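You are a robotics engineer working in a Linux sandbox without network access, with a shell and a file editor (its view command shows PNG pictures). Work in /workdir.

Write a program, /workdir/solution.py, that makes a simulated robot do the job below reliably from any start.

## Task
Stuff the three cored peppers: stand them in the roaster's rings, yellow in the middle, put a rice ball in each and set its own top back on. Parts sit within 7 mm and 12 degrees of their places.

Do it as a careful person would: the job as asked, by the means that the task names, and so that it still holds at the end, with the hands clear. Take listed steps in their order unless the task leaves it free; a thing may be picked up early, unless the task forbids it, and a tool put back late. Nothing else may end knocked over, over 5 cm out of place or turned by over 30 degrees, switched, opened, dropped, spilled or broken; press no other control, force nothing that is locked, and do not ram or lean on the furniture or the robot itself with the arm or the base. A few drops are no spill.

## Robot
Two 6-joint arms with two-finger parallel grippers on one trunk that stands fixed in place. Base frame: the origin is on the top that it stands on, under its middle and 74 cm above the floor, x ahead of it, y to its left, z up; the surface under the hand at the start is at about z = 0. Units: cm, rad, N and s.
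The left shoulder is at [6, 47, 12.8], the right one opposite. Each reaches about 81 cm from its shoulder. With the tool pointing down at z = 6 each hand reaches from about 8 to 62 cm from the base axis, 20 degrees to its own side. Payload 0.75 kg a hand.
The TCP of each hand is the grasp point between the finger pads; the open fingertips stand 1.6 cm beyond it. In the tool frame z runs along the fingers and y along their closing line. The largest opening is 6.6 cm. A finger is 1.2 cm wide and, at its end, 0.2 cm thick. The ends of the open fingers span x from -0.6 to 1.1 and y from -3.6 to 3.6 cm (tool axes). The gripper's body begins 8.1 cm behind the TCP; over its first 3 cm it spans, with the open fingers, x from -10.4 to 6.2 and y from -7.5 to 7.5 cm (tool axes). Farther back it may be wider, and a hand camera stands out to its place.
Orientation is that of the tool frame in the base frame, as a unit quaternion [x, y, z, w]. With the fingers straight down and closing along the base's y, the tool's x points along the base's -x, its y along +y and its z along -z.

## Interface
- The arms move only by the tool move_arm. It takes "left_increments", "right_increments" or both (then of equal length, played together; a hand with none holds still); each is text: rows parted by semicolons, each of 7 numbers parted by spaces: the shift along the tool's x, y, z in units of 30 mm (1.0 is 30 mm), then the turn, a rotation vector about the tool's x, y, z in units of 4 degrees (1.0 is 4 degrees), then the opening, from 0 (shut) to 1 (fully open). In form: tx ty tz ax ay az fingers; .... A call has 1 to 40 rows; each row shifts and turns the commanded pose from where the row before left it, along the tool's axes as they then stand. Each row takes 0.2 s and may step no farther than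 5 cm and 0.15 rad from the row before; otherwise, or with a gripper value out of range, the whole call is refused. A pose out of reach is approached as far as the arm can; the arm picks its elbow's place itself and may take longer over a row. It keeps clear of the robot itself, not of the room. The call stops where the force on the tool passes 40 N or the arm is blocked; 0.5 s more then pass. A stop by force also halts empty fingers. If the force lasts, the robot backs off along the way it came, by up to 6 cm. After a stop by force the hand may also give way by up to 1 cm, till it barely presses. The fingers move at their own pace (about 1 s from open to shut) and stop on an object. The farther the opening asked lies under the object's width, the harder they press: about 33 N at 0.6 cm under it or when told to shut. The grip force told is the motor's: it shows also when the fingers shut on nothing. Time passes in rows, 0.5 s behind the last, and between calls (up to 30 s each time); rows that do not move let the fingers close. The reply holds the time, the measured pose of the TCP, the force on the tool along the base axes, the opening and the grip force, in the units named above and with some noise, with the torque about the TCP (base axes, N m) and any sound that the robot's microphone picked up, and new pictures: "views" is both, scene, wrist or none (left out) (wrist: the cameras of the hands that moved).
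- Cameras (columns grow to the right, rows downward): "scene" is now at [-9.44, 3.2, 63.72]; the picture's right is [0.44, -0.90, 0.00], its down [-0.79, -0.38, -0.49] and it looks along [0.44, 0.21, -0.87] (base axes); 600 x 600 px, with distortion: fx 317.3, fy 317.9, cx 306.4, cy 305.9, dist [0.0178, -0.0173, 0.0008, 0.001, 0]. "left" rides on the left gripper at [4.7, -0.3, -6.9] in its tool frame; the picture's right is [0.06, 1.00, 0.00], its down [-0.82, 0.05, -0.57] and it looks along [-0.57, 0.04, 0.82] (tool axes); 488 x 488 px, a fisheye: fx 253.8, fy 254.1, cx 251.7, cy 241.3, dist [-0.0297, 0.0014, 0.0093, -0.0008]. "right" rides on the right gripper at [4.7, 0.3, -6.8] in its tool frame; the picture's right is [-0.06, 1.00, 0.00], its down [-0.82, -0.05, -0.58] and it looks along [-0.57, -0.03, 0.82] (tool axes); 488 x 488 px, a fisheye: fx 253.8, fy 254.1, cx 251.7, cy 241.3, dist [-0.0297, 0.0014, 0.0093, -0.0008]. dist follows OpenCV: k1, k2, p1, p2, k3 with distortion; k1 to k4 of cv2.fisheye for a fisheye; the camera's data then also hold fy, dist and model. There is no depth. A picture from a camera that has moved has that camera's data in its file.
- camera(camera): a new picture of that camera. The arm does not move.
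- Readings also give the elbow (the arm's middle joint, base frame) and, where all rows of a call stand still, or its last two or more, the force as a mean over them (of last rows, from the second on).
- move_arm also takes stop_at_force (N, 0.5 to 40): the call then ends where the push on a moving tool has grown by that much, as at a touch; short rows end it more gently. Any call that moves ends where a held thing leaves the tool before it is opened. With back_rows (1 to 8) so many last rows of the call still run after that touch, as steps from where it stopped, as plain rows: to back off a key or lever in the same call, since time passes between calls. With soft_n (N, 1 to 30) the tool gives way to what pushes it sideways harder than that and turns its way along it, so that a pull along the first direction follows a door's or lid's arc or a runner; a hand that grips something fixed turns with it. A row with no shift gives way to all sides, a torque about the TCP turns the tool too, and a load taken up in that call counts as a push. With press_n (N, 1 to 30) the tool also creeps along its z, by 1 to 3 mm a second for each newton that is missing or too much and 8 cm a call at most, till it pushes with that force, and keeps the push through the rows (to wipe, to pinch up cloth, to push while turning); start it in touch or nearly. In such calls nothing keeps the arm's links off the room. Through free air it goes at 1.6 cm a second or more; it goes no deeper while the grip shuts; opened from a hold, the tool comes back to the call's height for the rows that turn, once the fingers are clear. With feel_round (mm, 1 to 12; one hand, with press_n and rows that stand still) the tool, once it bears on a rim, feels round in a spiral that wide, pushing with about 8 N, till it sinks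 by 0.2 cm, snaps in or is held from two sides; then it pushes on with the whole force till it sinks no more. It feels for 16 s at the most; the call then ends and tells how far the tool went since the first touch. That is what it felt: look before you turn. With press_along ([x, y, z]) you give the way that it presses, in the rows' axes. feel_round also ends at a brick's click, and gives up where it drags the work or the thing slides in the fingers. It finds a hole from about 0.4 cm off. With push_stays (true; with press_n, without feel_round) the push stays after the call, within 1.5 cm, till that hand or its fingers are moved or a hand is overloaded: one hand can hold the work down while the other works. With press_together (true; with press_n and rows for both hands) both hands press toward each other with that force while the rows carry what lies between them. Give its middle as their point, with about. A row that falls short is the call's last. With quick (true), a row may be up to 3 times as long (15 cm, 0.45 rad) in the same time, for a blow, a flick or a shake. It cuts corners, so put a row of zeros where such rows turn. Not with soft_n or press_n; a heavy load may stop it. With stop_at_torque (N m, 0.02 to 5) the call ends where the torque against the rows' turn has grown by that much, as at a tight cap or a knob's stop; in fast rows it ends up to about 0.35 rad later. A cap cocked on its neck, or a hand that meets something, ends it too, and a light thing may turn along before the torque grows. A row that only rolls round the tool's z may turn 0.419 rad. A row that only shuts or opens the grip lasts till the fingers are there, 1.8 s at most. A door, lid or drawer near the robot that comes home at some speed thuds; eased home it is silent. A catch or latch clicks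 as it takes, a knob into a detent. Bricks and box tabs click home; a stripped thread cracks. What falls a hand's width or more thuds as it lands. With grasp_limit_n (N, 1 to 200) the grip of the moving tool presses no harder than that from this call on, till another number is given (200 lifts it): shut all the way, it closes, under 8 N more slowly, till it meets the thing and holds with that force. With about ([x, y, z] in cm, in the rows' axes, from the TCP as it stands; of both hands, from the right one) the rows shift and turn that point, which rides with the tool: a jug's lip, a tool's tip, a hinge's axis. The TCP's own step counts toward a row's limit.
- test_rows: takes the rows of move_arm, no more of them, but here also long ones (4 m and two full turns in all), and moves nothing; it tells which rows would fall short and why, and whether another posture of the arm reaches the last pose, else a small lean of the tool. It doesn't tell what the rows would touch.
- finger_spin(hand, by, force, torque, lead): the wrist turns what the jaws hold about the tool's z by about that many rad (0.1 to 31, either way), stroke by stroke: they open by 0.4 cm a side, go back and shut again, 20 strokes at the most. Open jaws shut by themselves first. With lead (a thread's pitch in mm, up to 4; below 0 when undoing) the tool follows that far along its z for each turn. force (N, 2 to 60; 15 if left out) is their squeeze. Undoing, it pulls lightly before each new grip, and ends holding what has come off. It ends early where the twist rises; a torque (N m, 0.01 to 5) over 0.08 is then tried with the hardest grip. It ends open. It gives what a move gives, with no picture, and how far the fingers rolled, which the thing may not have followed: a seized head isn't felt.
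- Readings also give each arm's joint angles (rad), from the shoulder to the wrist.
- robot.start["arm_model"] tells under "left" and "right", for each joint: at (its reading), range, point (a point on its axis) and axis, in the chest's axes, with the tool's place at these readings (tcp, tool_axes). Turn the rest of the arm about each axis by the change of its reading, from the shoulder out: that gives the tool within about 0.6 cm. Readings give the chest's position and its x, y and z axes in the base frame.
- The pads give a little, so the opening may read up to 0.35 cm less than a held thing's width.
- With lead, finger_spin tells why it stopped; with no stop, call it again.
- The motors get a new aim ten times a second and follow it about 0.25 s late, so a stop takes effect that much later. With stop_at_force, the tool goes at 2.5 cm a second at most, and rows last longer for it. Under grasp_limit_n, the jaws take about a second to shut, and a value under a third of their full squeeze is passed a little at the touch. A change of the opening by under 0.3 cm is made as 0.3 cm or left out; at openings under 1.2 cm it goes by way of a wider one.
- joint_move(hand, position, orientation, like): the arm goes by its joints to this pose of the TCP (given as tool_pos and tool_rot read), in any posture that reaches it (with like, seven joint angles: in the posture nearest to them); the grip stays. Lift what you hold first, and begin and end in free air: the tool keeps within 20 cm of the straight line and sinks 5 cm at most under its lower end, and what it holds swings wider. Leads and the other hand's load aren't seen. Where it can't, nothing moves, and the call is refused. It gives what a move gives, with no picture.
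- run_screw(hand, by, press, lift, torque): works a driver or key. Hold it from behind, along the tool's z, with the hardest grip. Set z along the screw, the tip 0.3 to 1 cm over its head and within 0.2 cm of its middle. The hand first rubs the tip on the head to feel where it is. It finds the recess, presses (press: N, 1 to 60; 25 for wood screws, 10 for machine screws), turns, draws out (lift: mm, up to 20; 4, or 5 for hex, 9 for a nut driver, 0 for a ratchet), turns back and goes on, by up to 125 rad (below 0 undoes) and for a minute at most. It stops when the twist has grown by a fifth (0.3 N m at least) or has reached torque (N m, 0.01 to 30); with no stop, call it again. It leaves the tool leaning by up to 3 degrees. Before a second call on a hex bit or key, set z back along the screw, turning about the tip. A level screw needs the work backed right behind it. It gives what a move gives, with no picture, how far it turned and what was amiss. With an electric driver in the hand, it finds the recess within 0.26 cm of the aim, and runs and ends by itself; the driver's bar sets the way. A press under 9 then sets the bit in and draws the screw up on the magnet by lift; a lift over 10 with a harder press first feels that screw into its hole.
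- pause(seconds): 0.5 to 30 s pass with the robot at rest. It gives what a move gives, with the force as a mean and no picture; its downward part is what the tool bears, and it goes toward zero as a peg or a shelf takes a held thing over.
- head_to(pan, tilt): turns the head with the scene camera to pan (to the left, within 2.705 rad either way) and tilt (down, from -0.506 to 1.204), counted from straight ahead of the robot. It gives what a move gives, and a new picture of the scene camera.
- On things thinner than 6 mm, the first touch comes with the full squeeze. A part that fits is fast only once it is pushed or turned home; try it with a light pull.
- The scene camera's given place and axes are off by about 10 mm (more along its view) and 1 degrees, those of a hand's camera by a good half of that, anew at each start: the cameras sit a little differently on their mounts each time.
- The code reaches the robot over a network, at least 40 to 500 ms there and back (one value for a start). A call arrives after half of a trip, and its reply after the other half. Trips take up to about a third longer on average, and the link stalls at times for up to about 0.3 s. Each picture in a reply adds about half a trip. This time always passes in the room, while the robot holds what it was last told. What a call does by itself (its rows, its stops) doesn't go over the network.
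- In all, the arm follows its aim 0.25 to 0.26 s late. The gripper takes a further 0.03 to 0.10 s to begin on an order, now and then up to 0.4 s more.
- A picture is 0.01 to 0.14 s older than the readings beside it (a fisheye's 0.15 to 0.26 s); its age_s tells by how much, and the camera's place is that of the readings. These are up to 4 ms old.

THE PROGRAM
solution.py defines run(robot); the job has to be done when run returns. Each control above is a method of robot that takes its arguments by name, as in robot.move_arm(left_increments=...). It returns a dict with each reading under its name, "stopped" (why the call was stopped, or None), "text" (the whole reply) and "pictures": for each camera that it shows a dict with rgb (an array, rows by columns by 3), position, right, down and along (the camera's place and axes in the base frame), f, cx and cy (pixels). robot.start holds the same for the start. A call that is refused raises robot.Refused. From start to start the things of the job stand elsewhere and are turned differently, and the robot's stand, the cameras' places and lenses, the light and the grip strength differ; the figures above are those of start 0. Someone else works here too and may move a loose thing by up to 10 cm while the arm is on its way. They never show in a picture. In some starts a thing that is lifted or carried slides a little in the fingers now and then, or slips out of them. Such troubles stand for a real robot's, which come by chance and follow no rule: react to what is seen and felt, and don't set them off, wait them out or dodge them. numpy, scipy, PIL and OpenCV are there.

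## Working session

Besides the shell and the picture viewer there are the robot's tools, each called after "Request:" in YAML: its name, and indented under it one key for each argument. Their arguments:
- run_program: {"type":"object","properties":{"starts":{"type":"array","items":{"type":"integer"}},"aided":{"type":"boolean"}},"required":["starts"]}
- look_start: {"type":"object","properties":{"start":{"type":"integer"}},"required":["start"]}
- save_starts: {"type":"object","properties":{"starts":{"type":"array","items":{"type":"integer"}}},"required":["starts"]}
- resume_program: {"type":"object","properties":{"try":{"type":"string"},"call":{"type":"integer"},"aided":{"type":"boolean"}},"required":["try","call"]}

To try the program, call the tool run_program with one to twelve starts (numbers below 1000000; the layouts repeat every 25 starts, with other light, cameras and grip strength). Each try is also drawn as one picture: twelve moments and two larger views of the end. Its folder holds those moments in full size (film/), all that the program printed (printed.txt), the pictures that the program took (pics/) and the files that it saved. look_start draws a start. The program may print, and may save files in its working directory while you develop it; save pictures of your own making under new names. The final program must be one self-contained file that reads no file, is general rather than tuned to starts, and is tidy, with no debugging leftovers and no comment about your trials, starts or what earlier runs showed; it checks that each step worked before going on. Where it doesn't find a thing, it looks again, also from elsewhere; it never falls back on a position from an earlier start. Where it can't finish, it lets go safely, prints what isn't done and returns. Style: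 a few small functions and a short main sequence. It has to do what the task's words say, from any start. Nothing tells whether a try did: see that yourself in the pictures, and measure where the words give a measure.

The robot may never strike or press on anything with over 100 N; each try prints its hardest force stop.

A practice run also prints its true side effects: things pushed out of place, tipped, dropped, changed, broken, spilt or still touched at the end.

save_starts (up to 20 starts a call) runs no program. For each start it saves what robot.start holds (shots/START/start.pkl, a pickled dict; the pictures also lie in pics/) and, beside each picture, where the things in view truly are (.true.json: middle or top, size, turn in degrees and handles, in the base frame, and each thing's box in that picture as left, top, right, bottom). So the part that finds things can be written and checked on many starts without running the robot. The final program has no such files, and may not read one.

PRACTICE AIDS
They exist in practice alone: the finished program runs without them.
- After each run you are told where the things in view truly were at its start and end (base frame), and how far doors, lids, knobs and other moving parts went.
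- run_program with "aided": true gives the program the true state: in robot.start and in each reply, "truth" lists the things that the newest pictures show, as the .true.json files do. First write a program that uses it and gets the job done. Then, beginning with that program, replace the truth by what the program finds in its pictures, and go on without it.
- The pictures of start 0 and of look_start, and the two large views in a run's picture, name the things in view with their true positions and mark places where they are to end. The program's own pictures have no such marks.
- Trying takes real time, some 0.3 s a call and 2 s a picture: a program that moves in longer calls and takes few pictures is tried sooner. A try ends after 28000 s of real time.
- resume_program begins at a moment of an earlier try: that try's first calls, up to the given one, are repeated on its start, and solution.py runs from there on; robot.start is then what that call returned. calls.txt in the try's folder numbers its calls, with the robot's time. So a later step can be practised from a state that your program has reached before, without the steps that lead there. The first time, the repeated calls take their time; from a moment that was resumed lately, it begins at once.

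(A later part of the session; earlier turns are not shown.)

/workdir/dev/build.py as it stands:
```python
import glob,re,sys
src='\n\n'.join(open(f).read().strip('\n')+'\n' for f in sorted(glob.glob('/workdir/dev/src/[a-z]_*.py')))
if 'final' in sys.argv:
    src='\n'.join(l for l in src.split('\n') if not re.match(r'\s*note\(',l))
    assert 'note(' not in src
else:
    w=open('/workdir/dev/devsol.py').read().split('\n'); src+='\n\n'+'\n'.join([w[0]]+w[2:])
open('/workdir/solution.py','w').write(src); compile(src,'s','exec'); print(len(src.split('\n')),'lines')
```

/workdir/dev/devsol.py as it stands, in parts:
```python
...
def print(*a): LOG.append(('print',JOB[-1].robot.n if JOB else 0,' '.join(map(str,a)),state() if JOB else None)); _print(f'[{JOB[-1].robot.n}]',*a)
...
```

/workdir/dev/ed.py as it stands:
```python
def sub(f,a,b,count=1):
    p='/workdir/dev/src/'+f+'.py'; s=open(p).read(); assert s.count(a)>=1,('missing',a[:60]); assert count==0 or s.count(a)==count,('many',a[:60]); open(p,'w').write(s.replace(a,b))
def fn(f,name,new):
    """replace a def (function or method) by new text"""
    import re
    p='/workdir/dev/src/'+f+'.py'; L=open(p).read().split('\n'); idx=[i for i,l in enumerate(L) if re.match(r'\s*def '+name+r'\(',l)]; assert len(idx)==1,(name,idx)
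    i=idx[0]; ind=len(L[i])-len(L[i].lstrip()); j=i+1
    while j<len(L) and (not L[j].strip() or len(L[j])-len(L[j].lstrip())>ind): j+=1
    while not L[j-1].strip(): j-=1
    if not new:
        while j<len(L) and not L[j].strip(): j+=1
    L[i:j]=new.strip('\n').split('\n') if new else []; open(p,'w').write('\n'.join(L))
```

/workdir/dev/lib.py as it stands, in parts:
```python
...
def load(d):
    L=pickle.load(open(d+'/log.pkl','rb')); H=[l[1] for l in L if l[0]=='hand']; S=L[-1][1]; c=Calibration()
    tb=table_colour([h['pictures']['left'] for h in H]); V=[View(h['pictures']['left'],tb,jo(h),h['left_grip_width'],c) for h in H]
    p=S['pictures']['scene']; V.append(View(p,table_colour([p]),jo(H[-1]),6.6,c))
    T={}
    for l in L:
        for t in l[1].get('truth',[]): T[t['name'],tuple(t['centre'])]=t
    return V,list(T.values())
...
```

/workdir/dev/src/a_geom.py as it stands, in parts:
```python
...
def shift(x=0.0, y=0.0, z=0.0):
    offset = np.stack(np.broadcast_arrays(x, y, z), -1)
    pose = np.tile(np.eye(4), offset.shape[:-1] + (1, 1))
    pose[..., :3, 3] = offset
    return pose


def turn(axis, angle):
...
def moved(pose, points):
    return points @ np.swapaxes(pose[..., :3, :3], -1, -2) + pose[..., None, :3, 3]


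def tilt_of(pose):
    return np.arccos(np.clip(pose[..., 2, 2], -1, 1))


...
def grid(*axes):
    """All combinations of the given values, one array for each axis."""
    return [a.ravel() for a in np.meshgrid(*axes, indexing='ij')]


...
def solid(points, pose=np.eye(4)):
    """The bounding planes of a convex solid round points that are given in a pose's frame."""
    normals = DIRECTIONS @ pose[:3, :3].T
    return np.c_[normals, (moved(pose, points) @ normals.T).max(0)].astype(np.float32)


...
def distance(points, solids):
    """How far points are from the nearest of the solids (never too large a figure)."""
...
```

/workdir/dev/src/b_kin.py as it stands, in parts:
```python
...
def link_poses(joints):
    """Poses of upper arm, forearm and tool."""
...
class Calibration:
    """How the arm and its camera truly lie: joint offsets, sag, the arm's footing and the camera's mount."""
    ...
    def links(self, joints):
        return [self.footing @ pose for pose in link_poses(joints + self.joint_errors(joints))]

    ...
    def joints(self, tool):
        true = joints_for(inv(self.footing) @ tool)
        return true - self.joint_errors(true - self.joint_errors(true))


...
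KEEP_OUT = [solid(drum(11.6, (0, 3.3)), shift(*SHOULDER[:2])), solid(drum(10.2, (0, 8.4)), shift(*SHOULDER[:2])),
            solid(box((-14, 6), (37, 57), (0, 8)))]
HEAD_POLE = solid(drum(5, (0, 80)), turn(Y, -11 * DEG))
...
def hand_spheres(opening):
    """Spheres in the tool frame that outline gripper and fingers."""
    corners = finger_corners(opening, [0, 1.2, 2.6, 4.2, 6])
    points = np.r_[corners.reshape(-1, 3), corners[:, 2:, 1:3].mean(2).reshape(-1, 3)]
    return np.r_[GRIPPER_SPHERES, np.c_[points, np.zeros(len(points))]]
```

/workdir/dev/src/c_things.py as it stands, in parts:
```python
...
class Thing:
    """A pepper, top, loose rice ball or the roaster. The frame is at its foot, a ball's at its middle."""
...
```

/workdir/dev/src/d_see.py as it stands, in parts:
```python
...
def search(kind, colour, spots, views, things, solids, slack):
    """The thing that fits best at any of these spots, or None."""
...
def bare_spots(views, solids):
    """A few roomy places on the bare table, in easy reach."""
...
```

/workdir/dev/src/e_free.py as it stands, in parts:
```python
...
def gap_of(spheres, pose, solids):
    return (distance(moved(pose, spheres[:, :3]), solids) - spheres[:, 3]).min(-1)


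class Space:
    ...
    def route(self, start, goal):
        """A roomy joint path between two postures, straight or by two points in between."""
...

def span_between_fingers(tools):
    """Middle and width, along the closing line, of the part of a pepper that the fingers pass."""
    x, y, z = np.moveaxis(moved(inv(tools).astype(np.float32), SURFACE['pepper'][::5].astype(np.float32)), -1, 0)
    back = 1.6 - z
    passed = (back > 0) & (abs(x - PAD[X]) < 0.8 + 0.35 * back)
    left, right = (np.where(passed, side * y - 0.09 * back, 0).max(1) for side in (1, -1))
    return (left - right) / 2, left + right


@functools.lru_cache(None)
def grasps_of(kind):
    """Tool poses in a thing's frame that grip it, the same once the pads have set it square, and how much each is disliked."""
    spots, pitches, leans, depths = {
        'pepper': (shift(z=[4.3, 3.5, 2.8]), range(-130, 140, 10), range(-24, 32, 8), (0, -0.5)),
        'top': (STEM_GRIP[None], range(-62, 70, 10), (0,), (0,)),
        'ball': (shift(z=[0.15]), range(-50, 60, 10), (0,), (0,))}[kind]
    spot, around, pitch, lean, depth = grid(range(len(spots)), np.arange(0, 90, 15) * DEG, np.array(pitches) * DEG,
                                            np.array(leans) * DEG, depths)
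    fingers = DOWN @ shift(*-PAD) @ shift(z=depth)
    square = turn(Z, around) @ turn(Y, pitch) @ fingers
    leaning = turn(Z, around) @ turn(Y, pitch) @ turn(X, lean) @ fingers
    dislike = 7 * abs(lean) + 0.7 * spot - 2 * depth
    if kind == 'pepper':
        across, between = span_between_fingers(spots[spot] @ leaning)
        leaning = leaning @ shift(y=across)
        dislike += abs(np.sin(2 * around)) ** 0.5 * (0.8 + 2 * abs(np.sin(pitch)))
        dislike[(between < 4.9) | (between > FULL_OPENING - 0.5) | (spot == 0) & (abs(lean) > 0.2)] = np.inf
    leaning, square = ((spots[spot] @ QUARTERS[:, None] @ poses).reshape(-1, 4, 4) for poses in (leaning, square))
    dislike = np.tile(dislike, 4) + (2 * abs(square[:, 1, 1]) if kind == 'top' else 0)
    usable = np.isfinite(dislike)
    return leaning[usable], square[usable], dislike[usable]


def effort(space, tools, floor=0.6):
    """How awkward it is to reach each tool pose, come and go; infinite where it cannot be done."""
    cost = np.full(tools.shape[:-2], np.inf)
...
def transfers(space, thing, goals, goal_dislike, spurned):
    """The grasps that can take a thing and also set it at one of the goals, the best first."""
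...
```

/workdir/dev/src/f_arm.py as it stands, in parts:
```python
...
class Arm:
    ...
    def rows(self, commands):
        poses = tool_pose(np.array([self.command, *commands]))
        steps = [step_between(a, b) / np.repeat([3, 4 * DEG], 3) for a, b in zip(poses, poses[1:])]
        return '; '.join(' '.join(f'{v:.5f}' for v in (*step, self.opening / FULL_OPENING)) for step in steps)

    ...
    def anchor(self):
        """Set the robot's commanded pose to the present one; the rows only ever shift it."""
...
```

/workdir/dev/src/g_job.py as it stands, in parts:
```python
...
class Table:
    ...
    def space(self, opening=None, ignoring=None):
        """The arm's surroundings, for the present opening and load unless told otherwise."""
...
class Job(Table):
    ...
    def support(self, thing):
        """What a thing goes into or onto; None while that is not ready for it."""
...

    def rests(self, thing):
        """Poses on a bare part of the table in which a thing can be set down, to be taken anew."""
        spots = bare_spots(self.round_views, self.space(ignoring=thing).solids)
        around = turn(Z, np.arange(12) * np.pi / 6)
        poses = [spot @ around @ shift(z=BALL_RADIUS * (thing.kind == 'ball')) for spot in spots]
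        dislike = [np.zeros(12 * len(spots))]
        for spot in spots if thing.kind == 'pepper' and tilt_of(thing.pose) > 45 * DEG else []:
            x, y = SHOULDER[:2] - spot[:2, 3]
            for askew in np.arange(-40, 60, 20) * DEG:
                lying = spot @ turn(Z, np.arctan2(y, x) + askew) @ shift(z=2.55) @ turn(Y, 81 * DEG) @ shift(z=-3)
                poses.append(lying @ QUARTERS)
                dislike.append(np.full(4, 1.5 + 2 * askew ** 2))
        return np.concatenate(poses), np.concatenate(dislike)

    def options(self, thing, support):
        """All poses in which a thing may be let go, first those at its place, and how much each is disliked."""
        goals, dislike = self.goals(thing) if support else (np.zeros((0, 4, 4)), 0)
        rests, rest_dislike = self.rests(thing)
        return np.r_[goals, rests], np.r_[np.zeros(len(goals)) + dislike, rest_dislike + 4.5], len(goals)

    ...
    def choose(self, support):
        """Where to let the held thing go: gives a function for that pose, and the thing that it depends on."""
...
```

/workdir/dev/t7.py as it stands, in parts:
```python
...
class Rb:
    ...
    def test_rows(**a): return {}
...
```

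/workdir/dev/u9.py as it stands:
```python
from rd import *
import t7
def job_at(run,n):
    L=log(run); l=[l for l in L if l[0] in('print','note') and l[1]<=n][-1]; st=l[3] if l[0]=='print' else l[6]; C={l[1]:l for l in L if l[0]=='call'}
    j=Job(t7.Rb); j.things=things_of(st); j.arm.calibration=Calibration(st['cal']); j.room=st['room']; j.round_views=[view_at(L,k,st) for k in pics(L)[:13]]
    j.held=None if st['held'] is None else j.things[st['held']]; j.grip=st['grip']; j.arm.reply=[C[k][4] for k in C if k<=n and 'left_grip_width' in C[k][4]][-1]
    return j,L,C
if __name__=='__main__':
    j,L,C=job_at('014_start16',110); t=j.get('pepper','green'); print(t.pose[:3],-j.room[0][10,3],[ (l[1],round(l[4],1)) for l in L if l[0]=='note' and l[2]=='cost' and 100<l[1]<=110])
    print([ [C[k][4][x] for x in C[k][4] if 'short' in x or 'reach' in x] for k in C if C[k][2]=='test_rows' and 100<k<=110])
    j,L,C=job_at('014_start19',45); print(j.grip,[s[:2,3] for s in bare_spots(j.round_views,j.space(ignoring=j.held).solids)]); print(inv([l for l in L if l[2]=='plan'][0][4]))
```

```bash
cd /workdir/dev; cat > w2.py <<'E'
from u9 import *
j,L,C=job_at('014_start16',106); t=j.get('pepper','green'); rng=np.random.default_rng(0); N=400000
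h,a,p,l,d=rng.uniform(3.2,4.9,N),rng.uniform(0,360,N)*DEG,rng.uniform(-60,60,N)*DEG,rng.uniform(-32,32,N)*DEG,rng.uniform(-.6,0,N)
G=shift(z=h)@turn(Z,a)@turn(Y,p)@turn(X,l)@DOWN@shift(*-PAD)@shift(z=d); c=j.arm.calibration; sp=j.space(6.6,t)
q=c.joints(t.pose@G); ok=((q>LOWEST)&(q<HIGHEST+[0,0,.1,0,0,0])).all(1); G,h,a,p,l,d=[x[ok] for x in(G,h,a,p,l,d)]
H=hand_spheres(6.6); ok=gap_of(H,t.pose@G,j.room)>0; G,h,a,p,l,d=[x[ok] for x in(G,h,a,p,l,d)]
ac,bt=span_between_fingers(G); G=G@shift(y=ac); T=t.pose@G; q=c.joints(T); u,f,_=c.links(q); un,_,Tn=link_poses(q)
g=np.stack([gap_of(H,T,j.room),gap_of(H,T,OWN_BASE),gap_of(H,inv(u)@T,[UPPER_ARM_BOX]),gap_of(H,Tn,KEEP_OUT),gap_of(H,inv(un)@Tn,[UPPER_ARM_BOX]),np.minimum(gap_of(FOREARM_SPHERES,f,j.room),gap_of(UPPER_ARM_SPHERES,u,j.room))],1)
ok=(g.min(1)>0.0)&(bt>4.9)&(bt<6.3); print(ok.sum())
idx=np.where(ok)[0]; idx=idx[np.argsort(-g[idx].min(1))]; idx=np.r_[idx[:40],rng.choice(idx[40:],160,replace=False)]
for k in idx[:8]: print(f'h{h[k]:.1f} d{d[k]:.1f} a{a[k]/DEG:.0f} p{p[k]/DEG:.0f} l{l[k]/DEG:.0f} b{bt[k]:.1f}',g[k].round(1),q[k].round(1))
pickle.dump(dict(q=q[idx],T=T[idx],up=c.joints(T[idx]@shift(z=-4.5)),g=g[idx],par=np.c_[h,d,a/DEG,p/DEG,l/DEG,bt][idx],cal=c.values,room=j.room,things=[(x.kind,x.colour,x.pose) for x in j.things]),open('/workdir/dev/w2.pkl','wb'))
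E
python w2.py
cat > /workdir/solution.py <<'E'
import pickle,glob
for f in sorted(glob.glob('/workdir/dev/src/[a-z]_*.py')): exec(compile(open(f).read(),f,'exec'))
def note(*a): pass
def run(robot):
    D=pickle.load(open('/workdir/dev/w2.pkl','rb')); j=Job(robot); j.things=[Thing(*x) for x in D['things']]; j.room=D['room']; arm=j.arm; arm.calibration=Calibration(D['cal']); arm.anchor(); out=[]
    for q,up in zip(D['q'],D['up']):
        try: path=j.space().route(arm.joints,up)[2::2]
        except Trouble: path=np.linspace(arm.joints,up,16)[1:]
        r=robot.test_rows(left_increments=arm.rows([*path,(q+up)/2,q])); out.append(r.get('left hand would fall short'))
    pickle.dump(out,open('/workdir/dev/w2out.pkl','wb')); pickle.dump(out,open('w2out.pkl','wb')); print(sum(o is None for o in out))
E
grep -n "^ *10[3-7]\b" ../runs/014_start16/calls.txt | cut -c1-150
```

```text
103:103 299.3 s move_arm
104:104 300.4 s move_arm
105:105 307.2 s move_arm
106:106 308.3 s move_arm
107:107 309.6 s test_rowsbash:  3762 Killed                     python w2.py
```

```bash
cd /workdir/dev; sed -i 's/N=400000/N=80000/; s/^ac,bt=span_between_fingers(G)/ac,bt=np.concatenate([span_between_fingers(G[k:k+2000]) for k in range(0,len(G),2000)],1)/' w2.py; python w2.py
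```

```text
368
h4.7 d-0.4 a273 p10 l-24 b5.7 [1.3 1.9 5.1 1.4 4.9 3.4] [-0.9 -0.3  2.6 -0.4  1.2 -1.8]
h4.9 d-0.1 a274 p14 l-28 b6.0 [1.3 2.1 5.3 1.3 5.2 3.2] [-0.9 -0.2  2.6 -0.4  1.2 -1.7]
h4.7 d-0.1 a271 p15 l-28 b5.9 [1.7 2.  4.8 1.2 4.6 4.3] [-0.8 -0.3  2.6 -0.5  1.2 -1.7]
h4.3 d-0.1 a265 p14 l-30 b6.0 [1.8 1.1 4.6 1.2 4.4 4.9] [-0.8 -0.2  2.6 -0.5  1.2 -1.7]
h4.5 d-0.5 a277 p14 l-25 b5.9 [1.6 1.8 5.  1.1 4.8 3.5] [-0.9 -0.3  2.6 -0.4  1.2 -1.6]
h4.7 d-0.1 a274 p8 l-20 b5.7 [1.2 1.5 4.6 1.1 4.4 3.1] [-1.  -0.3  2.6 -0.4  1.1 -1.9]
h4.7 d-0.3 a274 p8 l-18 b5.6 [1.3 1.1 4.2 1.1 3.9 3.3] [-1.  -0.4  2.6 -0.3  1.1 -1.9]
h3.8 d-0.2 a267 p10 l-27 b6.0 [1.3 1.1 4.3 1.  4.1 3.8] [-0.9 -0.3  2.6 -0.4  1.1 -1.8]
```

Request:
resume_program:
  try: "014_start16"
  call: 106

```text
start 16: the program ran to its end; ended at 357 s after 201 calls; force stops 0; side effects: none; picture: runs/015_start16/film.png
truly, at the start (base frame, cm): pepper roaster middle [15.6, 19.6, 1.6], turned 16.0 degrees; cored red pepper middle [40.0, 30.9, 2.8], turned -74.0 degrees; rice ball middle [20.5, -0.5, 2.3], turned -80.0 degrees; red pepper top middle [16.3, 56.9, 2.5], turned 74.0 degrees; cored yellow pepper middle [35.9, 16.6, 2.8], turned 161.0 degrees; rice ball middle [27.2, 1.7, 2.3], turned -10.0 degrees; yellow pepper top middle [22.2, 44.4, 3.0], turned 129.0 degrees; cored green pepper middle [7.9, 62.2, 2.8], turned -156.0 degrees; rice ball middle [34.3, 2.0, 2.3], turned 60.0 degrees; green pepper top middle [41.0, 54.7, 3.0], turned 86.0 degrees; leaflet middle [58.2, -42.1, 13.3], turned -90.0 degrees; freezer caddy middle [30.8, -42.1, 1.1], turned -90.0 degrees; mixed pepper tub middle [38.3, -60.6, 2.7], turned -90.0 degrees; bamboo chopping board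 middle [31.9, 50.7, 0.5], turned -94.0 degrees; green pepper tub middle [24.8, -60.6, 2.7], turned -90.0 degrees; green pepper wedge middle [40.1, -23.2, 2.3], turned -120.0 degrees
truly, at the end (base frame, cm): pepper roaster middle [15.6, 19.6, 1.6], turned 16.0 degrees; cored red pepper middle [23.6, 21.8, 3.2], turned -73.0 degrees; rice ball middle [20.5, -0.5, 2.3], turned -80.0 degrees; red pepper top middle [16.3, 56.9, 2.5], turned 74.0 degrees; cored yellow pepper middle [15.6, 19.9, 3.2], turned 107.0 degrees; rice ball middle [27.2, 1.7, 2.3], turned -10.0 degrees; yellow pepper top middle [22.2, 44.4, 3.0], turned 129.0 degrees; cored green pepper middle [7.9, 62.2, 2.8], turned -156.0 degrees; rice ball middle [34.3, 2.0, 2.3], turned 60.0 degrees; green pepper top middle [41.0, 54.7, 3.0], turned 86.0 degrees; oblong plate middle [27.3, 1.2, 0.6], turned -80.0 degrees; freezer caddy middle [30.8, -42.1, 1.1], turned -90.0 degrees; orange pepper wedge middle [32.3, -23.6, 2.3], turned 70.0 degrees; green pepper wedge middle [24.8, -23.4, 2.3], turned -75.0 degrees; mixed pepper tub middle [38.3, -60.6, 2.7], turned -90.0 degrees; green pepper tub middle [24.8, -60.6, 2.7], turned -90.0 degrees
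109
```

```bash
cd /workdir/dev; cat > w3.py <<'E'
from lib import *
import re
D=pickle.load(open('w2.pkl','rb')); O=pickle.load(open(glob.glob('../runs/015_start16/w2out.pkl')[0],'rb'))
s=np.array([0 if o is None else float(re.search(r'short by ([\d.]+)',o).group(1))+.001 for o in O]); g=D['g']; P=D['par']
print(set(re.search(r': (.*?);',o).group(1) for o in O if o))
for lo,hi in((0,.3),(.3,.6),(.6,.9),(.9,1.2),(1.2,9)):
    k=(g[:,3]>lo)&(g[:,3]<=hi); print(lo,hi,k.sum(),(s[k]==0).mean().round(2))
H=hand_spheres(6.6); un,_,Tn=link_poses(D['q']); pts=moved(Tn,H[:,:3]); G=np.stack([distance(pts,[k])-H[:,3] for k in KEEP_OUT],1)
for k in list(np.where(s>0)[0][:14])+list(np.where((s==0)&(g[:,3]<.4))[0][:8]):
    i,jj=np.unravel_index(G[k].argmin(),G[k].shape); print(P[k].round(1),g[k].round(1),s[k].round(1),i,jj,pts[k,jj].round(1))
E
python w3.py
```

```text
{"the arm would meet the robot's body"}
0 0.3 63 0.27
0.3 0.6 37 0.32
0.6 0.9 42 0.55
0.9 1.2 29 0.97
1.2 9 29 1.0
[  4.8  -0.6 279.2   7.3 -13.2   5.6] [1.6 1.1 4.2 1.  3.9 3.6] 0.6 1 26 [ 5.2 58.2  7.9]
[  4.5  -0.6 284.    2.4 -12.4   5.7] [1.  2.  5.  0.8 4.7 1.8] 0.6 1 30 [ 5.4 57.4  9.2]
[  4.9  -0.1 278.6   7.5 -15.6   5.6] [1.4 1.5 4.5 0.8 4.2 3.2] 0.4 1 30 [ 5.4 57.5  9.2]
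[  4.8  -0.4 284.1  -2.1  -8.1   5.6] [0.9 1.4 4.6 0.8 4.3 1.4] 0.8 1 30 [ 4.9 57.4  9.2]
[  4.5  -0.6 280.1  17.7 -22.4   5.8] [1.8 1.1 4.1 0.8 4.  4.5] 0.6 1 30 [ 6.7 57.   9.2]
[  3.9  -0.5 272.2   8.2 -18.8   5.7] [1.4 0.8 3.9 0.8 3.6 3.7] 0.4 1 30 [ 5.2 57.8  8.9]
[  4.3  -0.2 273.6   6.2 -16.6   5.7] [1.2 0.8 3.9 0.8 3.6 3.2] 0.4 1 30 [ 5.1 57.8  8.9]
[  3.8  -0.5 280.8  16.8 -21.7   6. ] [1.7 1.1 3.9 0.1 3.7 4.4] 1.3 1 30 [ 6.6 57.   8.5]
[  3.8  -0.4 282.4  -5.4 -10.3   5.6] [0.2 1.5 4.8 0.6 4.5 0.1] 0.8 1 30 [ 4.7 57.8  8.5]
[  4.6  -0.2 283.2  27.6 -26.6   6.1] [1.5 0.5 4.1 0.  3.9 5.3] 0.4 1 30 [ 7.8 56.7  8.4]
[  4.7  -0.5 286.7   4.5  -5.7   5.6] [1.4 1.  3.6 0.3 3.3 3.8] 1.8 1 30 [ 5.3 56.8  8.7]
[  4.8  -0.3 284.5  23.8 -21.9   5.9] [1.6 0.3 3.7 0.4 3.5 5.3] 0.8 1 30 [ 7.3 56.7  8.8]
[  4.2  -0.  289.8  16.7 -21.9   6.1] [0.8 1.3 4.7 0.  4.5 2.7] 0.7 1 30 [ 7.3 56.9  8.4]
[  3.6  -0.3 281.2  -4.8 -10.6   5.6] [0.3 1.3 4.5 0.6 4.2 0.3] 1.0 1 30 [ 4.6 57.8  8.2]
[  4.5  -0.2 287.   23.6 -29.5   6.3] [0.8 1.3 5.5 0.4 5.3 2.8] 0.0 1 30 [ 8.2 57.   8.8]
[  3.9  -0.2 211.2   8.   19.6   6.1] [1.1 0.2 3.1 0.1 2.8 1.9] 0.0 1 50 [ 9.6 56.9  8.5]
[  3.6  -0.3 210.5   8.9  25.2   6.3] [0.6 1.4 4.2 0.1 3.9 0.9] 0.0 1 50 [ 9.1 57.   8.5]
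[  4.7  -0.2 208.3  14.7  20.5   5.9] [1.  1.  3.7 0.2 3.3 2.9] 0.0 1 46 [ 9.4 57.4  7.3]
[  4.5  -0.5 211.9  13.   21.4   6. ] [1.2 0.4 3.2 0.3 3.  2.9] 0.0 1 46 [ 9.5 57.5  7.6]
[  3.7  -0.1 212.2 -28.  -24.9   6.2] [0.3 0.  4.1 0.2 3.8 1.5] 0.0 0 42 [10.  58.8  2.9]
[  3.6  -0.2 210.3 -30.9 -28.5   6.1] [0.3 0.3 4.2 0.2 3.9 2.2] 0.0 0 42 [ 9.8 58.8  2.8]
[  3.6  -0.4 213.6   5.8  20.8   6.1] [0.8 0.  3.2 0.2 2.9 1.4] 0.0 1 50 [ 9.8 57.2  8.6]
```

```bash
cd /workdir/dev; cat > e1.py <<'E'
from ed import *
sub('b_kin',"solid(box((-14, 6), (37, 57), (0, 8)))]","solid(box((-14, 6), (36.6, 57.4), (0, 8.6)))]")
fn('e_free','span_between_fingers','''
def span_between_fingers(tools):
    """Middle and width, along the closing line, of the part of a pepper that the fingers pass."""
    x, y, z = np.moveaxis(moved(inv(tools).astype(np.float32), SURFACE['pepper'][::7].astype(np.float32)), -1, 0)
    back = 1.6 - z
    passed = (back > 0) & (abs(x - PAD[X]) < 0.8 + 0.35 * back)
    left, right = (np.where(passed, side * y - 0.09 * back, 0).max(1) for side in (1, -1))
    return (left - right) / 2, left + right
''')
fn('e_free','grasps_of','''
def grasps_of(kind):
    """Tool poses in a thing's frame that grip it, the same once the pads have set it square, and how much each is disliked."""
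    spot, heights, pitches = {'pepper': (np.eye(4), (4.3, 3.5, 2.8), range(-130, 140, 10)),
                              'top': (STEM_GRIP, (0,), range(-62, 70, 10)),
                              'ball': (np.eye(4), (0.15,), range(-50, 60, 10))}[kind]
    choices = np.stack(grid(heights, range(0, 90, 15), pitches, (0,), (0,)), 1)
    if kind == 'pepper':
        scattered = np.random.default_rng(0).uniform((2.8, 0, -130, -30, -0.5), (4.6, 90, 130, 30, 0), (15000, 5))
        choices = np.r_[choices, scattered]
    height, around, pitch, lean, depth = (choices * [1, DEG, DEG, DEG, 1]).T
    wrist, fingers = spot @ shift(z=height) @ turn(Z, around) @ turn(Y, pitch), DOWN @ shift(*-PAD) @ shift(z=depth)
    square, leaning = wrist @ fingers, wrist @ turn(X, lean) @ fingers
    dislike = 7 * abs(lean) + 0.9 * abs(heights[0] - height) - 2 * depth
    if kind == 'pepper':
        across, between = span_between_fingers(leaning)
        shallow = span_between_fingers(leaning @ shift(z=-0.7))[1] < np.maximum(between - 0.3, 4.7)
        leaning = leaning @ shift(y=across)
        dislike += abs(np.sin(2 * around)) ** 0.5 * (0.8 + 2 * abs(np.sin(pitch)))
        dislike[shallow | (between < 4.9) | (between > FULL_OPENING - 0.5)] = np.inf
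    leaning, square = ((spot @ QUARTERS[:, None] @ inv(spot) @ poses).reshape(-1, 4, 4) for poses in (leaning, square))
    dislike = np.tile(dislike, 4) + (2 * abs(square[:, 1, 1]) if kind == 'top' else 0)
    usable = np.isfinite(dislike)
    return leaning[usable], square[usable], dislike[usable]
''')
fn('g_job','rests','''
    def rests(self, thing):
        """Poses on a bare part of the table in which a thing can be set down, to be taken anew."""
        attitudes_, dislike = np.stack([np.eye(4), shift(*-thing.pose[:3, 3]) @ thing.pose]), np.array([0, 12.0])
        if thing.kind == 'pepper':
            rolls = np.arange(12) * np.pi / 6
            attitudes_ = np.r_[attitudes_, turn(Y, 81 * DEG) @ turn(Z, rolls)]
            dislike = np.r_[dislike, 1.5 + 1.5 * abs(np.sin(2 * rolls)) + 6 * (tilt_of(thing.pose) < 45 * DEG)]
        attitudes_ = attitudes_ @ shift(z=-MIDDLE[thing.kind])
        attitudes_[:, 2, 3] -= moved(attitudes_, SURFACE[thing.kind])[..., 2].min(1)
        spots = np.array(bare_spots(self.round_views, self.space(ignoring=thing).solids))
        poses = spots[:, None, None] @ turn(Z, np.arange(12) * np.pi / 6)[:, None] @ attitudes_
        homeward = (SHOULDER - poses[..., :3, 3])[..., :2]
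        askew = norm(poses[..., :2, 2]) * 0 + 1 - (poses[..., :2, 2] * homeward).sum(-1) / norm(homeward, axis=-1)
        return poses.reshape(-1, 4, 4), (dislike + 4 * askew * (tilt_of(poses) > 45 * DEG)).ravel()
''')
sub('g_job',"norm(poses[..., :2, 2]) * 0 + ","")
E
python e1.py; cat > w4.py <<'E'
from lib import *
t0=time.time(); g,s,d=grasps_of('pepper'); print(len(g),time.time()-t0,(d<.01).sum(),np.percentile(d,[1,10,50])); import resource; print(resource.getrusage(0).ru_maxrss/1e3)
E
python w4.py; python t7.py
```

```text
55900 0.3610231876373291 108 [1.35 2.61 4.43]
292.964
1 yp:7.9/42L-2>47 rp:2.9/15>15 gp:2.9/30>30 rb:3.5/10>10 rb:3.9/20>20 rb:3.6/10>10 yt:0.2/2>0 rt:0.3/4>4 gt:1.5/13>21 20s
3 yp:1.1/1>0 rp:1.0/1>0 gp:5.1/17L15>6 rb:2.8/0>0 rb:3.5/10>10 rb:2.7/0>0 yt:2.1/5>20 rt:0.7/13>24 gt:0.4/19>0 18s
5 yp:1.1/0>0 rp:1.2/1>0 gp:1.1/0>0 rb:4.2/20>20 rb:3.8/20>20 rb:5.4/30>30 yt:1.2/26>26 rt:0.2/3>0 gt:1.6/12>12 14s
6 rp:7.9/14>70 yp:1.1/1>0 gp:1.1/1>0 rb:3.1/10>10 rb:3.2/10>10 rb:3.1/10>10 yt:0.3/4>4 rt:0.2/0>0 gt:1.8/29>36 28s
12 yp:1.7/10>10 rp:2.4/20>20 gp:1.6/0>0 rb:2.7/0>0 rb:2.7/0>0 rb:2.7/0>0 yt:0.2/0>0 rt:0.5/10>6 gt:0.2/6>6 18s
14 rp:9.9/29>29(rest [35.76 34.8 ] 81) rp:4.2/31>50 yp:1.2/0>0 gp:1.1/0>0 rb:3.2/10>10 rb:3.8/20>20 rb:3.2/10>10 yt:0.3/0>0 rt:2.6/12>26 gt:0.3/1>0 27s
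16 yp:1.0/0>0 rp:1.1/0>0 gp:5.6/14L-13>5 rb:2.7/0>0 rb:2.7/0>0 rb:2.8/0>0 yt:0.4/11>10 rt:3.8/18>31 gt:0.2/2>0 20s
17 yp:1.1/0>0 rp:3.2/30>30 gp:2.2/20>20 rb:3.7/10>10 rb:4.6/30>30 rb:3.1/10>10 yt:0.5/10>10 rt:0.6/4>16 gt:0.3/2>0 15s
19 gp:12.2/14>6(rest [44.56 34.  ] 81) gp:6.2/41>41 yp:2.4/10L1>10 rp:1.1/1>0 rb:3.2/10>10 rb:2.8/0>0 rb:4.6/30>30 yt:0.2/6>6 rt:1.5/8>21 gt:0.2/4>4 40s
20 yp:1.1/0>0 rp:1.1/0>0 gp:4.6/27>50 rb:3.8/20>20 rb:3.1/10>10 rb:5.1/30>30 yt:2.8/11>24 rt:0.4/3>0 gt:0.3/0>0 17s
24 yp:2.2/20>20 rp:1.4/10>10 gp:1.1/0>0 rb:4.6/30>30 rb:3.1/0>0 rb:3.4/10>10 yt:0.4/1>0 rt:0.6/5>6 gt:0.2/4>4 14s
```

```bash
cd /workdir/dev; cat > w5.py <<'E'
from u9 import *
j,L,C=job_at('014_start16',106); t=j.get('pepper','green')
goals,d,_=j.options(t,j.support(t))
for g in itertools.islice(transfers(j.space(6.6,t),t,goals,d,[]),5): print((inv(t.pose)@t.pose@g)[:3,3],np.arcsin(g[2,1])/DEG)
j,L,C=job_at('014_start19',45); goal,s=j.choose(j.support(j.held)); print(goal()[:3],s)
E
python w5.py; python build.py
```

```text
 gp:7.3[ 0.31 -0.3   5.59] -12.628872132118554
 gp:7.4[ 0.27 -0.36  5.41] -14.620178693911177
 gp:8.7[ 0.4 -0.5  5.6] -13.344392806010482
 gp:11.0[ 0.46 -0.48  4.92] -24.251018274116515
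 gp:11.6[ 0.18 -0.35  4.64] -17.454187343593016
[[ 0.37 -0.37 -0.86 44.17]
 [ 0.79 -0.37  0.49 32.52]
 [-0.49 -0.86  0.16  2.23]] None
1601 lines
```

Request:
run_program:
  starts: [16,19,2,3,4,8,9,10]
  aided: true

```text
start 16: the program ran to its end; ended at 890 s after 434 calls; force stops 0; side effects: none; picture: runs/016_start16/film.png
truly, at the start (base frame, cm): pepper roaster middle [15.6, 19.6, 1.6], turned 16.0 degrees; cored red pepper middle [40.0, 30.9, 2.8], turned -74.0 degrees; rice ball middle [20.5, -0.5, 2.3], turned -80.0 degrees; red pepper top middle [16.3, 56.9, 2.5], turned 74.0 degrees; cored yellow pepper middle [35.9, 16.6, 2.8], turned 161.0 degrees; rice ball middle [27.2, 1.7, 2.3], turned -10.0 degrees; yellow pepper top middle [22.2, 44.4, 3.0], turned 129.0 degrees; cored green pepper middle [7.9, 62.2, 2.8], turned -156.0 degrees; rice ball middle [34.3, 2.0, 2.3], turned 60.0 degrees; green pepper top middle [41.0, 54.7, 3.0], turned 86.0 degrees; leaflet middle [58.2, -42.1, 13.3], turned -90.0 degrees; freezer caddy middle [30.8, -42.1, 1.1], turned -90.0 degrees; mixed pepper tub middle [38.3, -60.6, 2.7], turned -90.0 degrees; bamboo chopping board middle [31.9, 50.7, 0.5], turned -94.0 degrees; green pepper tub middle [24.8, -60.6, 2.7], turned -90.0 degrees; green pepper wedge middle [40.1, -23.2, 2.3], turned -120.0 degrees
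truly, at the end (base frame, cm): pepper roaster middle [15.5, 19.7, 1.6], turned 16.0 degrees; cored red pepper middle [23.6, 22.0, 3.2], turned -74.0 degrees; red pepper top middle [16.3, 56.9, 2.5], turned 74.0 degrees; cored yellow pepper middle [15.5, 20.0, 3.2], turned 107.0 degrees; rice ball middle [23.6, 22.1, 3.0], turned 8.0 degrees; yellow pepper top middle [15.5, 19.8, 7.9], turned 16.0 degrees; cored green pepper middle [7.6, 17.3, 3.2], turned -76.0 degrees; green pepper top middle [7.6, 17.1, 7.9], turned 11.0 degrees; leaflet middle [57.4, 22.0, 13.3], turned -91.0 degrees; freezer caddy middle [30.8, -42.1, 1.1], turned -90.0 degrees; bamboo chopping board middle [31.9, 50.7, 0.5], turned -94.0 degrees; orange pepper wedge middle [32.3, -23.6, 2.3], turned 70.0 degrees; green pepper wedge middle [24.8, -23.4, 2.3], turned -75.0 degrees; mixed pepper tub middle [38.3, -60.6, 2.7], turned -90.0 degrees; green pepper tub middle [24.8, -60.6, 2.7], turned -90.0 degrees; green pepper wedge middle [40.1, -23.2, 2.3], turned -120.0 degrees
[299] Looking again: no way to take the red top
[323] Looking again: no way to take the red top
[347] Looking again: no way to take the red top
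[405] Looking again: no way to take the red top
[430] Looking again: no way to take the red top
[434] Not done: red pepper: top not on
t=890 calls=434 cpu=57

start 19: the program ran to its end; ended at 1133 s after 455 calls; force stops 0; side effects: none; picture: runs/016_start19/film.png
truly, at the start (base frame, cm): pepper roaster middle [23.0, 21.0, 1.6], turned -122.0 degrees; cored red pepper middle [46.6, 42.6, 3.8], turned -90.0 degrees; rice ball middle [26.6, -3.4, 2.3], turned -114.0 degrees; red pepper top middle [24.5, 58.6, 2.5], turned 45.0 degrees; cored yellow pepper middle [20.2, 46.8, 2.8], turned -164.0 degrees; rice ball middle [33.4, -5.3, 2.3], turned -44.0 degrees; yellow pepper top middle [41.9, 50.6, 3.0], turned -123.0 degrees; cored green pepper middle [57.7, 54.0, 2.7], turned 109.0 degrees; rice ball middle [39.3, -9.2, 2.3], turned 26.0 degrees; green pepper top middle [41.6, 21.6, 2.0], turned -178.0 degrees; freezer caddy middle [35.8, -47.1, 1.1], turned -90.0 degrees; leaflet middle [63.2, -47.1, 13.3], turned -90.0 degrees; orange pepper wedge middle [37.3, -28.6, 2.3], turned 70.0 degrees; mixed pepper tub middle [43.3, -65.6, 2.7], turned -90.0 degrees; green pepper wedge middle [45.1, -28.2, 2.3], turned -120.0 degrees; green pepper wedge middle [29.8, -28.4, 2.3], turned -75.0 degrees
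truly, at the end (base frame, cm): pepper roaster middle [23.0, 21.0, 1.6], turned -122.0 degrees; cored red pepper middle [18.8, 14.1, 3.2], turned -122.0 degrees; red pepper top middle [18.8, 14.0, 7.9], turned -35.0 degrees; cored yellow pepper middle [22.9, 20.9, 3.2], turned 146.0 degrees; yellow pepper top middle [22.8, 20.9, 7.9], turned 146.0 degrees; cored green pepper middle [27.7, 28.0, 3.2], turned 60.0 degrees; green pepper top middle [27.7, 28.0, 7.9], turned 147.0 degrees; freezer caddy middle [35.8, -47.1, 1.1], turned -90.0 degrees; bamboo chopping board middle [37.9, 47.2, 0.5], turned -90.0 degrees; green pepper wedge middle [29.8, -28.4, 2.3], turned -75.0 degrees; orange pepper wedge middle [37.3, -28.6, 2.3], turned 70.0 degrees; leaflet middle [63.2, 18.9, 13.3], turned -90.0 degrees; green pepper wedge middle [45.1, -28.2, 2.3], turned -120.0 degrees; small white chopping board middle [37.3, -24.6, 0.5], turned -90.0 degrees; red pepper wedge middle [30.0, -20.8, 2.3], turned -110.0 degrees; green pepper wedge middle [37.4, -20.6, 2.3], turned 110.0 degrees
[178] Looking again: the hand does not get to the rice ball
[231] Looking again: the hand does not get to the rice ball
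[306] Looking again: the yellow top is not where it was
[364] Looking again: the red top is not where it was
[455] Done.
t=1133 calls=455 cpu=89

start 2: the program ran to its end; ended at 801 s after 336 calls; force stops 0; side effects: none; picture: runs/016_start2/film.png
truly, at the start (base frame, cm): pepper roaster middle [27.4, 17.5, 1.6], turned 178.0 degrees; cored red pepper middle [42.8, 35.7, 3.8], turned 85.0 degrees; rice ball middle [18.3, 1.0, 2.3], turned -120.0 degrees; red pepper top middle [52.4, 52.3, 2.0], turned 178.0 degrees; cored yellow pepper middle [20.9, 34.7, 3.8], turned -126.0 degrees; rice ball middle [24.9, -1.7, 2.3], turned -50.0 degrees; yellow pepper top middle [3.1, 32.4, 2.0], turned 118.0 degrees; cored green pepper middle [31.0, 55.6, 2.8], turned 33.0 degrees; rice ball middle [30.4, -6.1, 2.3], turned 20.0 degrees; green pepper top middle [60.4, 43.3, 2.0], turned 87.0 degrees; oblong plate middle [24.6, -2.1, 0.6], turned -120.0 degrees; bamboo chopping board middle [32.8, 42.1, 0.5], turned -90.0 degrees; green pepper wedge middle [32.4, -25.6, 2.3], turned 110.0 degrees; red pepper wedge middle [25.0, -25.8, 2.3], turned -110.0 degrees; leaflet middle [58.2, 13.9, 13.3], turned -90.0 degrees; yellow pepper wedge middle [39.9, -25.8, 2.3], turned -65.0 degrees
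truly, at the end (base frame, cm): pepper roaster middle [27.4, 17.5, 1.6], turned 178.0 degrees; cored red pepper middle [35.6, 17.1, 3.2], turned 88.0 degrees; red pepper top middle [35.6, 17.1, 7.9], turned 179.0 degrees; cored yellow pepper middle [27.5, 17.6, 3.2], turned 179.0 degrees; yellow pepper top middle [27.5, 17.6, 7.9], turned 179.0 degrees; cored green pepper middle [18.9, 17.8, 3.2], turned -4.0 degrees; green pepper top middle [18.7, 17.8, 7.9], turned -180.0 degrees; bamboo chopping board middle [32.8, 42.1, 0.5], turned -90.0 degrees; orange pepper wedge middle [32.2, -33.6, 2.3], turned 70.0 degrees; green pepper wedge middle [24.7, -33.4, 2.3], turned -75.0 degrees; green pepper wedge middle [40.1, -33.2, 2.3], turned -120.0 degrees; freezer caddy middle [30.8, -52.1, 1.1], turned -90.0 degrees; leaflet middle [58.2, 13.9, 13.3], turned -90.0 degrees; small white chopping board middle [32.3, -29.6, 0.5], turned -90.0 degrees; green pepper wedge middle [32.4, -25.6, 2.3], turned 110.0 degrees; red pepper wedge middle [25.0, -25.8, 2.3], turned -110.0 degrees
[336] Done.
t=801 calls=336 cpu=47

start 3: the program ran to its end; ended at 1187 s after 534 calls; force stops 0; side effects: none; picture: runs/016_start3/film.png
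truly, at the start (base frame, cm): pepper roaster middle [22.2, 15.5, 1.6], turned -168.0 degrees; cored red pepper middle [43.4, 27.7, 2.8], turned 131.0 degrees; rice ball middle [25.5, -1.5, 2.3], turned -96.0 degrees; red pepper top middle [53.5, 47.0, 2.5], turned -118.0 degrees; cored yellow pepper middle [21.7, 32.6, 2.8], turned -105.0 degrees; rice ball middle [32.6, -1.2, 2.3], turned -26.0 degrees; yellow pepper top middle [22.7, 46.6, 2.6], turned -5.0 degrees; cored green pepper middle [15.6, 58.3, 2.8], turned -155.0 degrees; rice ball middle [39.5, -2.9, 2.3], turned 44.0 degrees; green pepper top middle [29.7, 36.9, 2.7], turned 92.0 degrees; freezer caddy middle [35.8, -47.1, 1.1], turned -90.0 degrees; leaflet middle [63.2, -47.1, 13.3], turned -90.0 degrees; orange pepper wedge middle [37.3, -28.6, 2.3], turned 70.0 degrees; mixed pepper tub middle [43.3, -65.6, 2.7], turned -90.0 degrees; green pepper wedge middle [45.1, -28.2, 2.3], turned -120.0 degrees; green pepper wedge middle [29.8, -28.4, 2.3], turned -75.0 degrees
truly, at the end (base frame, cm): pepper roaster middle [22.2, 15.5, 1.6], turned -168.0 degrees; cored red pepper middle [30.0, 17.2, 3.2], turned 99.0 degrees; red pepper top middle [30.0, 17.1, 7.9], turned -171.0 degrees; cored yellow pepper middle [22.1, 15.3, 3.2], turned -169.0 degrees; yellow pepper top middle [22.0, 15.3, 7.9], turned 6.0 degrees; cored green pepper middle [14.2, 14.1, 3.2], turned 102.0 degrees; green pepper top middle [14.4, 14.1, 7.9], turned 15.0 degrees; freezer caddy middle [35.8, -47.1, 1.1], turned -90.0 degrees; bamboo chopping board middle [37.8, 47.1, 0.5], turned -90.0 degrees; green pepper wedge middle [29.8, -28.4, 2.3], turned -75.0 degrees; orange pepper wedge middle [37.3, -28.6, 2.3],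 turned 70.0 degrees; leaflet middle [62.9, 17.8, 13.3], turned -90.0 degrees; green pepper wedge middle [45.1, -28.2, 2.3], turned -120.0 degrees; small white chopping board middle [37.3, -24.6, 0.5], turned -90.0 degrees; red pepper wedge middle [30.0, -20.8, 2.3], turned -110.0 degrees; green pepper wedge middle [37.4, -20.6, 2.3], turned 110.0 degrees
[534] Done.
t=1187 calls=534 cpu=64

start 4: the program did not end by itself; ended at 88 s after 27 calls; force stops 0; side effects: none; picture: runs/016_start4/film.png
truly, at the start (base frame, cm): pepper roaster middle [32.8, 17.5, 1.6], turned -90.0 degrees; cored red pepper middle [44.5, 55.3, 2.8], turned 1.0 degrees; rice ball middle [27.2, -4.3, 2.3], turned -89.0 degrees; red pepper top middle [12.9, 15.4, 2.0], turned 147.0 degrees; cored yellow pepper middle [21.0, 49.1, 3.8], turned 96.0 degrees; rice ball middle [34.2, -3.2, 2.3], turned -19.0 degrees; yellow pepper top middle [6.1, 32.7, 2.0], turned 173.0 degrees; cored green pepper middle [36.6, 44.4, 3.8], turned -71.0 degrees; rice ball middle [41.2, -4.1, 2.3], turned 51.0 degrees; green pepper top middle [52.8, 41.8, 2.0], turned -67.0 degrees; oblong plate middle [34.2, -3.7, 0.6], turned -89.0 degrees; bamboo chopping board middle [32.8, 42.1, 0.5], turned -90.0 degrees; green pepper wedge middle [32.4, -25.6, 2.3], turned 110.0 degrees; leaflet middle [58.2, 9.3, 13.3], turned -90.0 degrees; red pepper wedge middle [25.0, -25.8, 2.3], turned -110.0 degrees; yellow pepper wedge middle [39.9, -25.8, 2.3], turned -65.0 degrees
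truly, at the end (base frame, cm): pepper roaster middle [32.8, 17.5, 1.6], turned -90.0 degrees; cored red pepper middle [44.5, 55.3, 2.8], turned 1.0 degrees; rice ball middle [27.2, -4.3, 2.3], turned -89.0 degrees; red pepper top middle [12.9, 15.4, 2.0], turned 147.0 degrees; cored yellow pepper middle [21.0, 49.1, 3.8], turned 96.0 degrees; rice ball middle [34.2, -3.2, 2.3], turned -19.0 degrees; yellow pepper top middle [6.1, 32.7, 2.0], turned 173.0 degrees; cored green pepper middle [36.6, 44.4, 3.8], turned -71.0 degrees; rice ball middle [41.2, -4.1, 2.3], turned 51.0 degrees; green pepper top middle [52.8, 41.8, 2.0], turned -67.0 degrees; oblong plate middle [34.2, -3.7, 0.6], turned -89.0 degrees; orange pepper wedge middle [32.2, -33.6, 2.3], turned 70.0 degrees; green pepper wedge middle [24.7, -33.4, 2.3], turned -75.0 degrees; green pepper wedge middle [40.1, -33.2, 2.3], turned -120.0 degrees; freezer caddy middle [30.8, -52.1, 1.1], turned -90.0 degrees; small white chopping board middle [32.3, -29.6, 0.5], turned -90.0 degrees

start 8: the program ran to its end; ended at 1128 s after 471 calls; force stops 0; side effects: none; picture: runs/016_start8/film.png
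truly, at the start (base frame, cm): pepper roaster middle [32.7, 29.3, 1.6], turned 0.0 degrees; cored red pepper middle [59.8, 50.5, 2.8], turned -96.0 degrees; rice ball middle [30.7, -3.1, 2.3], turned -97.0 degrees; red pepper top middle [32.6, 17.6, 2.0], turned -2.0 degrees; cored yellow pepper middle [42.5, 13.4, 2.8], turned 44.0 degrees; rice ball middle [37.8, -2.9, 2.3], turned -27.0 degrees; yellow pepper top middle [22.0, 45.8, 3.0], turned 158.0 degrees; cored green pepper middle [39.5, 59.9, 3.0], turned 21.0 degrees; rice ball middle [44.6, -4.8, 2.3], turned 43.0 degrees; green pepper top middle [45.0, 51.9, 3.0], turned 82.0 degrees; freezer caddy middle [35.8, -47.1, 1.1], turned -90.0 degrees; bamboo chopping board middle [35.6, 48.6, 0.5], turned -98.0 degrees; leaflet middle [63.2, -47.1, 13.3], turned -90.0 degrees; orange pepper wedge middle [37.3, -28.6, 2.3], turned 70.0 degrees; mixed pepper tub middle [43.3, -65.6, 2.7], turned -90.0 degrees; green pepper wedge middle [45.1, -28.2, 2.3], turned -120.0 degrees
truly, at the end (base frame, cm): pepper roaster middle [32.7, 29.3, 1.6], turned -1.0 degrees; cored red pepper middle [41.0, 29.2, 3.2], turned 177.0 degrees; red pepper top middle [41.1, 29.2, 7.9], turned -3.0 degrees; cored yellow pepper middle [32.8, 29.3, 3.2], turned 89.0 degrees; yellow pepper top middle [32.9, 29.4, 7.9], turned 84.0 degrees; cored green pepper middle [24.7, 29.3, 3.2], turned -2.0 degrees; green pepper top middle [24.6, 29.2, 7.9], turned 4.0 degrees; freezer caddy middle [35.8, -47.1, 1.1], turned -90.0 degrees; leaflet middle [62.6, 20.0, 13.3], turned -91.0 degrees; green pepper wedge middle [29.8, -28.4, 2.3], turned -75.0 degrees; bamboo chopping board middle [35.6, 48.6, 0.5], turned -98.0 degrees; orange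 pepper wedge middle [37.3, -28.6, 2.3], turned 70.0 degrees; green pepper wedge middle [45.1, -28.2, 2.3], turned -120.0 degrees; small white chopping board middle [37.3, -24.6, 0.5], turned -90.0 degrees; red pepper wedge middle [30.0, -20.8, 2.3], turned -110.0 degrees; green pepper wedge middle [37.4, -20.6, 2.3], turned 110.0 degrees
[471] Done.
t=1127 calls=471 cpu=55

start 9: the program did not end by itself; ended at 85 s after 27 calls; force stops 0; side effects: none; picture: runs/016_start9/film.png
truly, at the start (base frame, cm): pepper roaster middle [32.0, 15.5, 1.6], turned -90.0 degrees; cored red pepper middle [42.4, 25.9, 2.8], turned -166.0 degrees; rice ball middle [18.2, -6.2, 2.3], turned -92.0 degrees; red pepper top middle [13.2, 14.4, 2.0], turned 133.0 degrees; cored yellow pepper middle [24.3, 41.8, 3.8], turned -105.0 degrees; rice ball middle [25.2, -5.5, 2.3], turned -22.0 degrees; yellow pepper top middle [32.8, 42.2, 3.0], turned -21.0 degrees; cored green pepper middle [43.1, 55.1, 2.8], turned 61.0 degrees; rice ball middle [32.2, -6.8, 2.3], turned 48.0 degrees; green pepper top middle [21.2, 25.0, 2.0], turned 176.0 degrees; leaflet middle [58.2, -52.1, 13.3], turned -90.0 degrees; freezer caddy middle [30.8, -52.1, 1.1], turned -90.0 degrees; green pepper wedge middle [40.1, -33.2, 2.3], turned -120.0 degrees; orange pepper wedge middle [32.3, -33.6, 2.3], turned 70.0 degrees; bamboo chopping board middle [32.8, 42.1, 0.5], turned -90.0 degrees; green pepper wedge middle [24.8, -33.4, 2.3], turned -75.0 degrees
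truly, at the end (base frame, cm): pepper roaster middle [32.0, 15.5, 1.6], turned -90.0 degrees; cored red pepper middle [42.4, 25.9, 2.8], turned -166.0 degrees; rice ball middle [18.2, -6.2, 2.3], turned -92.0 degrees; red pepper top middle [13.2, 14.4, 2.0], turned 133.0 degrees; cored yellow pepper middle [24.3, 41.8, 3.8], turned -105.0 degrees; rice ball middle [25.2, -5.5, 2.3], turned -22.0 degrees; yellow pepper top middle [32.8, 42.2, 3.0], turned -21.0 degrees; cored green pepper middle [43.1, 55.1, 2.8], turned 61.0 degrees; rice ball middle [32.2, -6.8, 2.3], turned 48.0 degrees; green pepper top middle [21.2, 25.0, 2.0], turned 176.0 degrees; orange pepper wedge middle [32.3, -33.6, 2.3], turned 70.0 degrees; oblong plate middle [25.2, -6.0, 0.6], turned -92.0 degrees; green pepper wedge middle [24.8, -33.4, 2.3], turned -75.0 degrees; green pepper wedge middle [40.1, -33.2, 2.3], turned -120.0 degrees; freezer caddy middle [30.8, -52.1, 1.1], turned -90.0 degrees; small white chopping board middle [32.3, -29.6, 0.5], turned -90.0 degrees

start 10: the program did not end by itself; ended at 287 s after 100 calls; force stops 0; side effects: none; picture: runs/016_start10/film.png
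truly, at the start (base frame, cm): pepper roaster middle [39.2, 19.6, 1.6], turned -96.0 degrees; cored red pepper middle [40.7, 41.2, 3.8], turned 120.0 degrees; rice ball middle [26.3, -8.1, 2.3], turned -79.0 degrees; red pepper top middle [29.5, 51.8, 3.0], turned -90.0 degrees; cored yellow pepper middle [21.6, 25.8, 2.8], turned 150.0 degrees; rice ball middle [33.0, -5.8, 2.3], turned -9.0 degrees; yellow pepper top middle [38.3, 51.9, 3.0], turned 0.0 degrees; cored green pepper middle [18.2, 55.1, 2.8], turned 29.0 degrees; rice ball middle [40.0, -5.4, 2.3], turned 61.0 degrees; green pepper top middle [64.6, 47.5, 2.0], turned -128.0 degrees; freezer caddy middle [35.8, -47.1, 1.1], turned -90.0 degrees; bamboo chopping board middle [38.3, 47.3, 0.5], turned -90.0 degrees; leaflet middle [63.2, -47.1, 13.3], turned -90.0 degrees; orange pepper wedge middle [37.3, -28.6, 2.3], turned 70.0 degrees; mixed pepper tub middle [43.3, -65.6, 2.7], turned -90.0 degrees; green pepper wedge middle [45.1, -28.2, 2.3], turned -120.0 degrees
truly, at the end (base frame, cm): pepper roaster middle [39.2, 19.6, 1.6], turned -96.0 degrees; cored red pepper middle [40.7, 41.2, 3.8], turned 120.0 degrees; rice ball middle [26.3, -8.1, 2.3], turned -79.0 degrees; red pepper top middle [29.5, 51.8, 3.0], turned -90.0 degrees; cored yellow pepper middle [39.2, 19.6, 3.2], turned 172.0 degrees; rice ball middle [33.0, -5.8, 2.3], turned -9.0 degrees; yellow pepper top middle [38.3, 51.9, 3.0], turned 0.0 degrees; cored green pepper middle [18.2, 55.1, 2.8], turned 29.0 degrees; rice ball middle [40.0, -5.4, 2.3], turned 61.0 degrees; leaflet middle [63.2, 18.9, 13.3], turned -90.0 degrees; freezer caddy middle [35.8, -47.1, 1.1], turned -90.0 degrees; green pepper wedge middle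 [29.8, -28.4, 2.3], turned -75.0 degrees; orange pepper wedge middle [37.3, -28.6, 2.3], turned 70.0 degrees; bamboo chopping board middle [38.3, 47.3, 0.5], turned -90.0 degrees; green pepper wedge middle [45.1, -28.2, 2.3], turned -120.0 degrees; small white chopping board middle [37.3, -24.6, 0.5], turned -90.0 degrees
```

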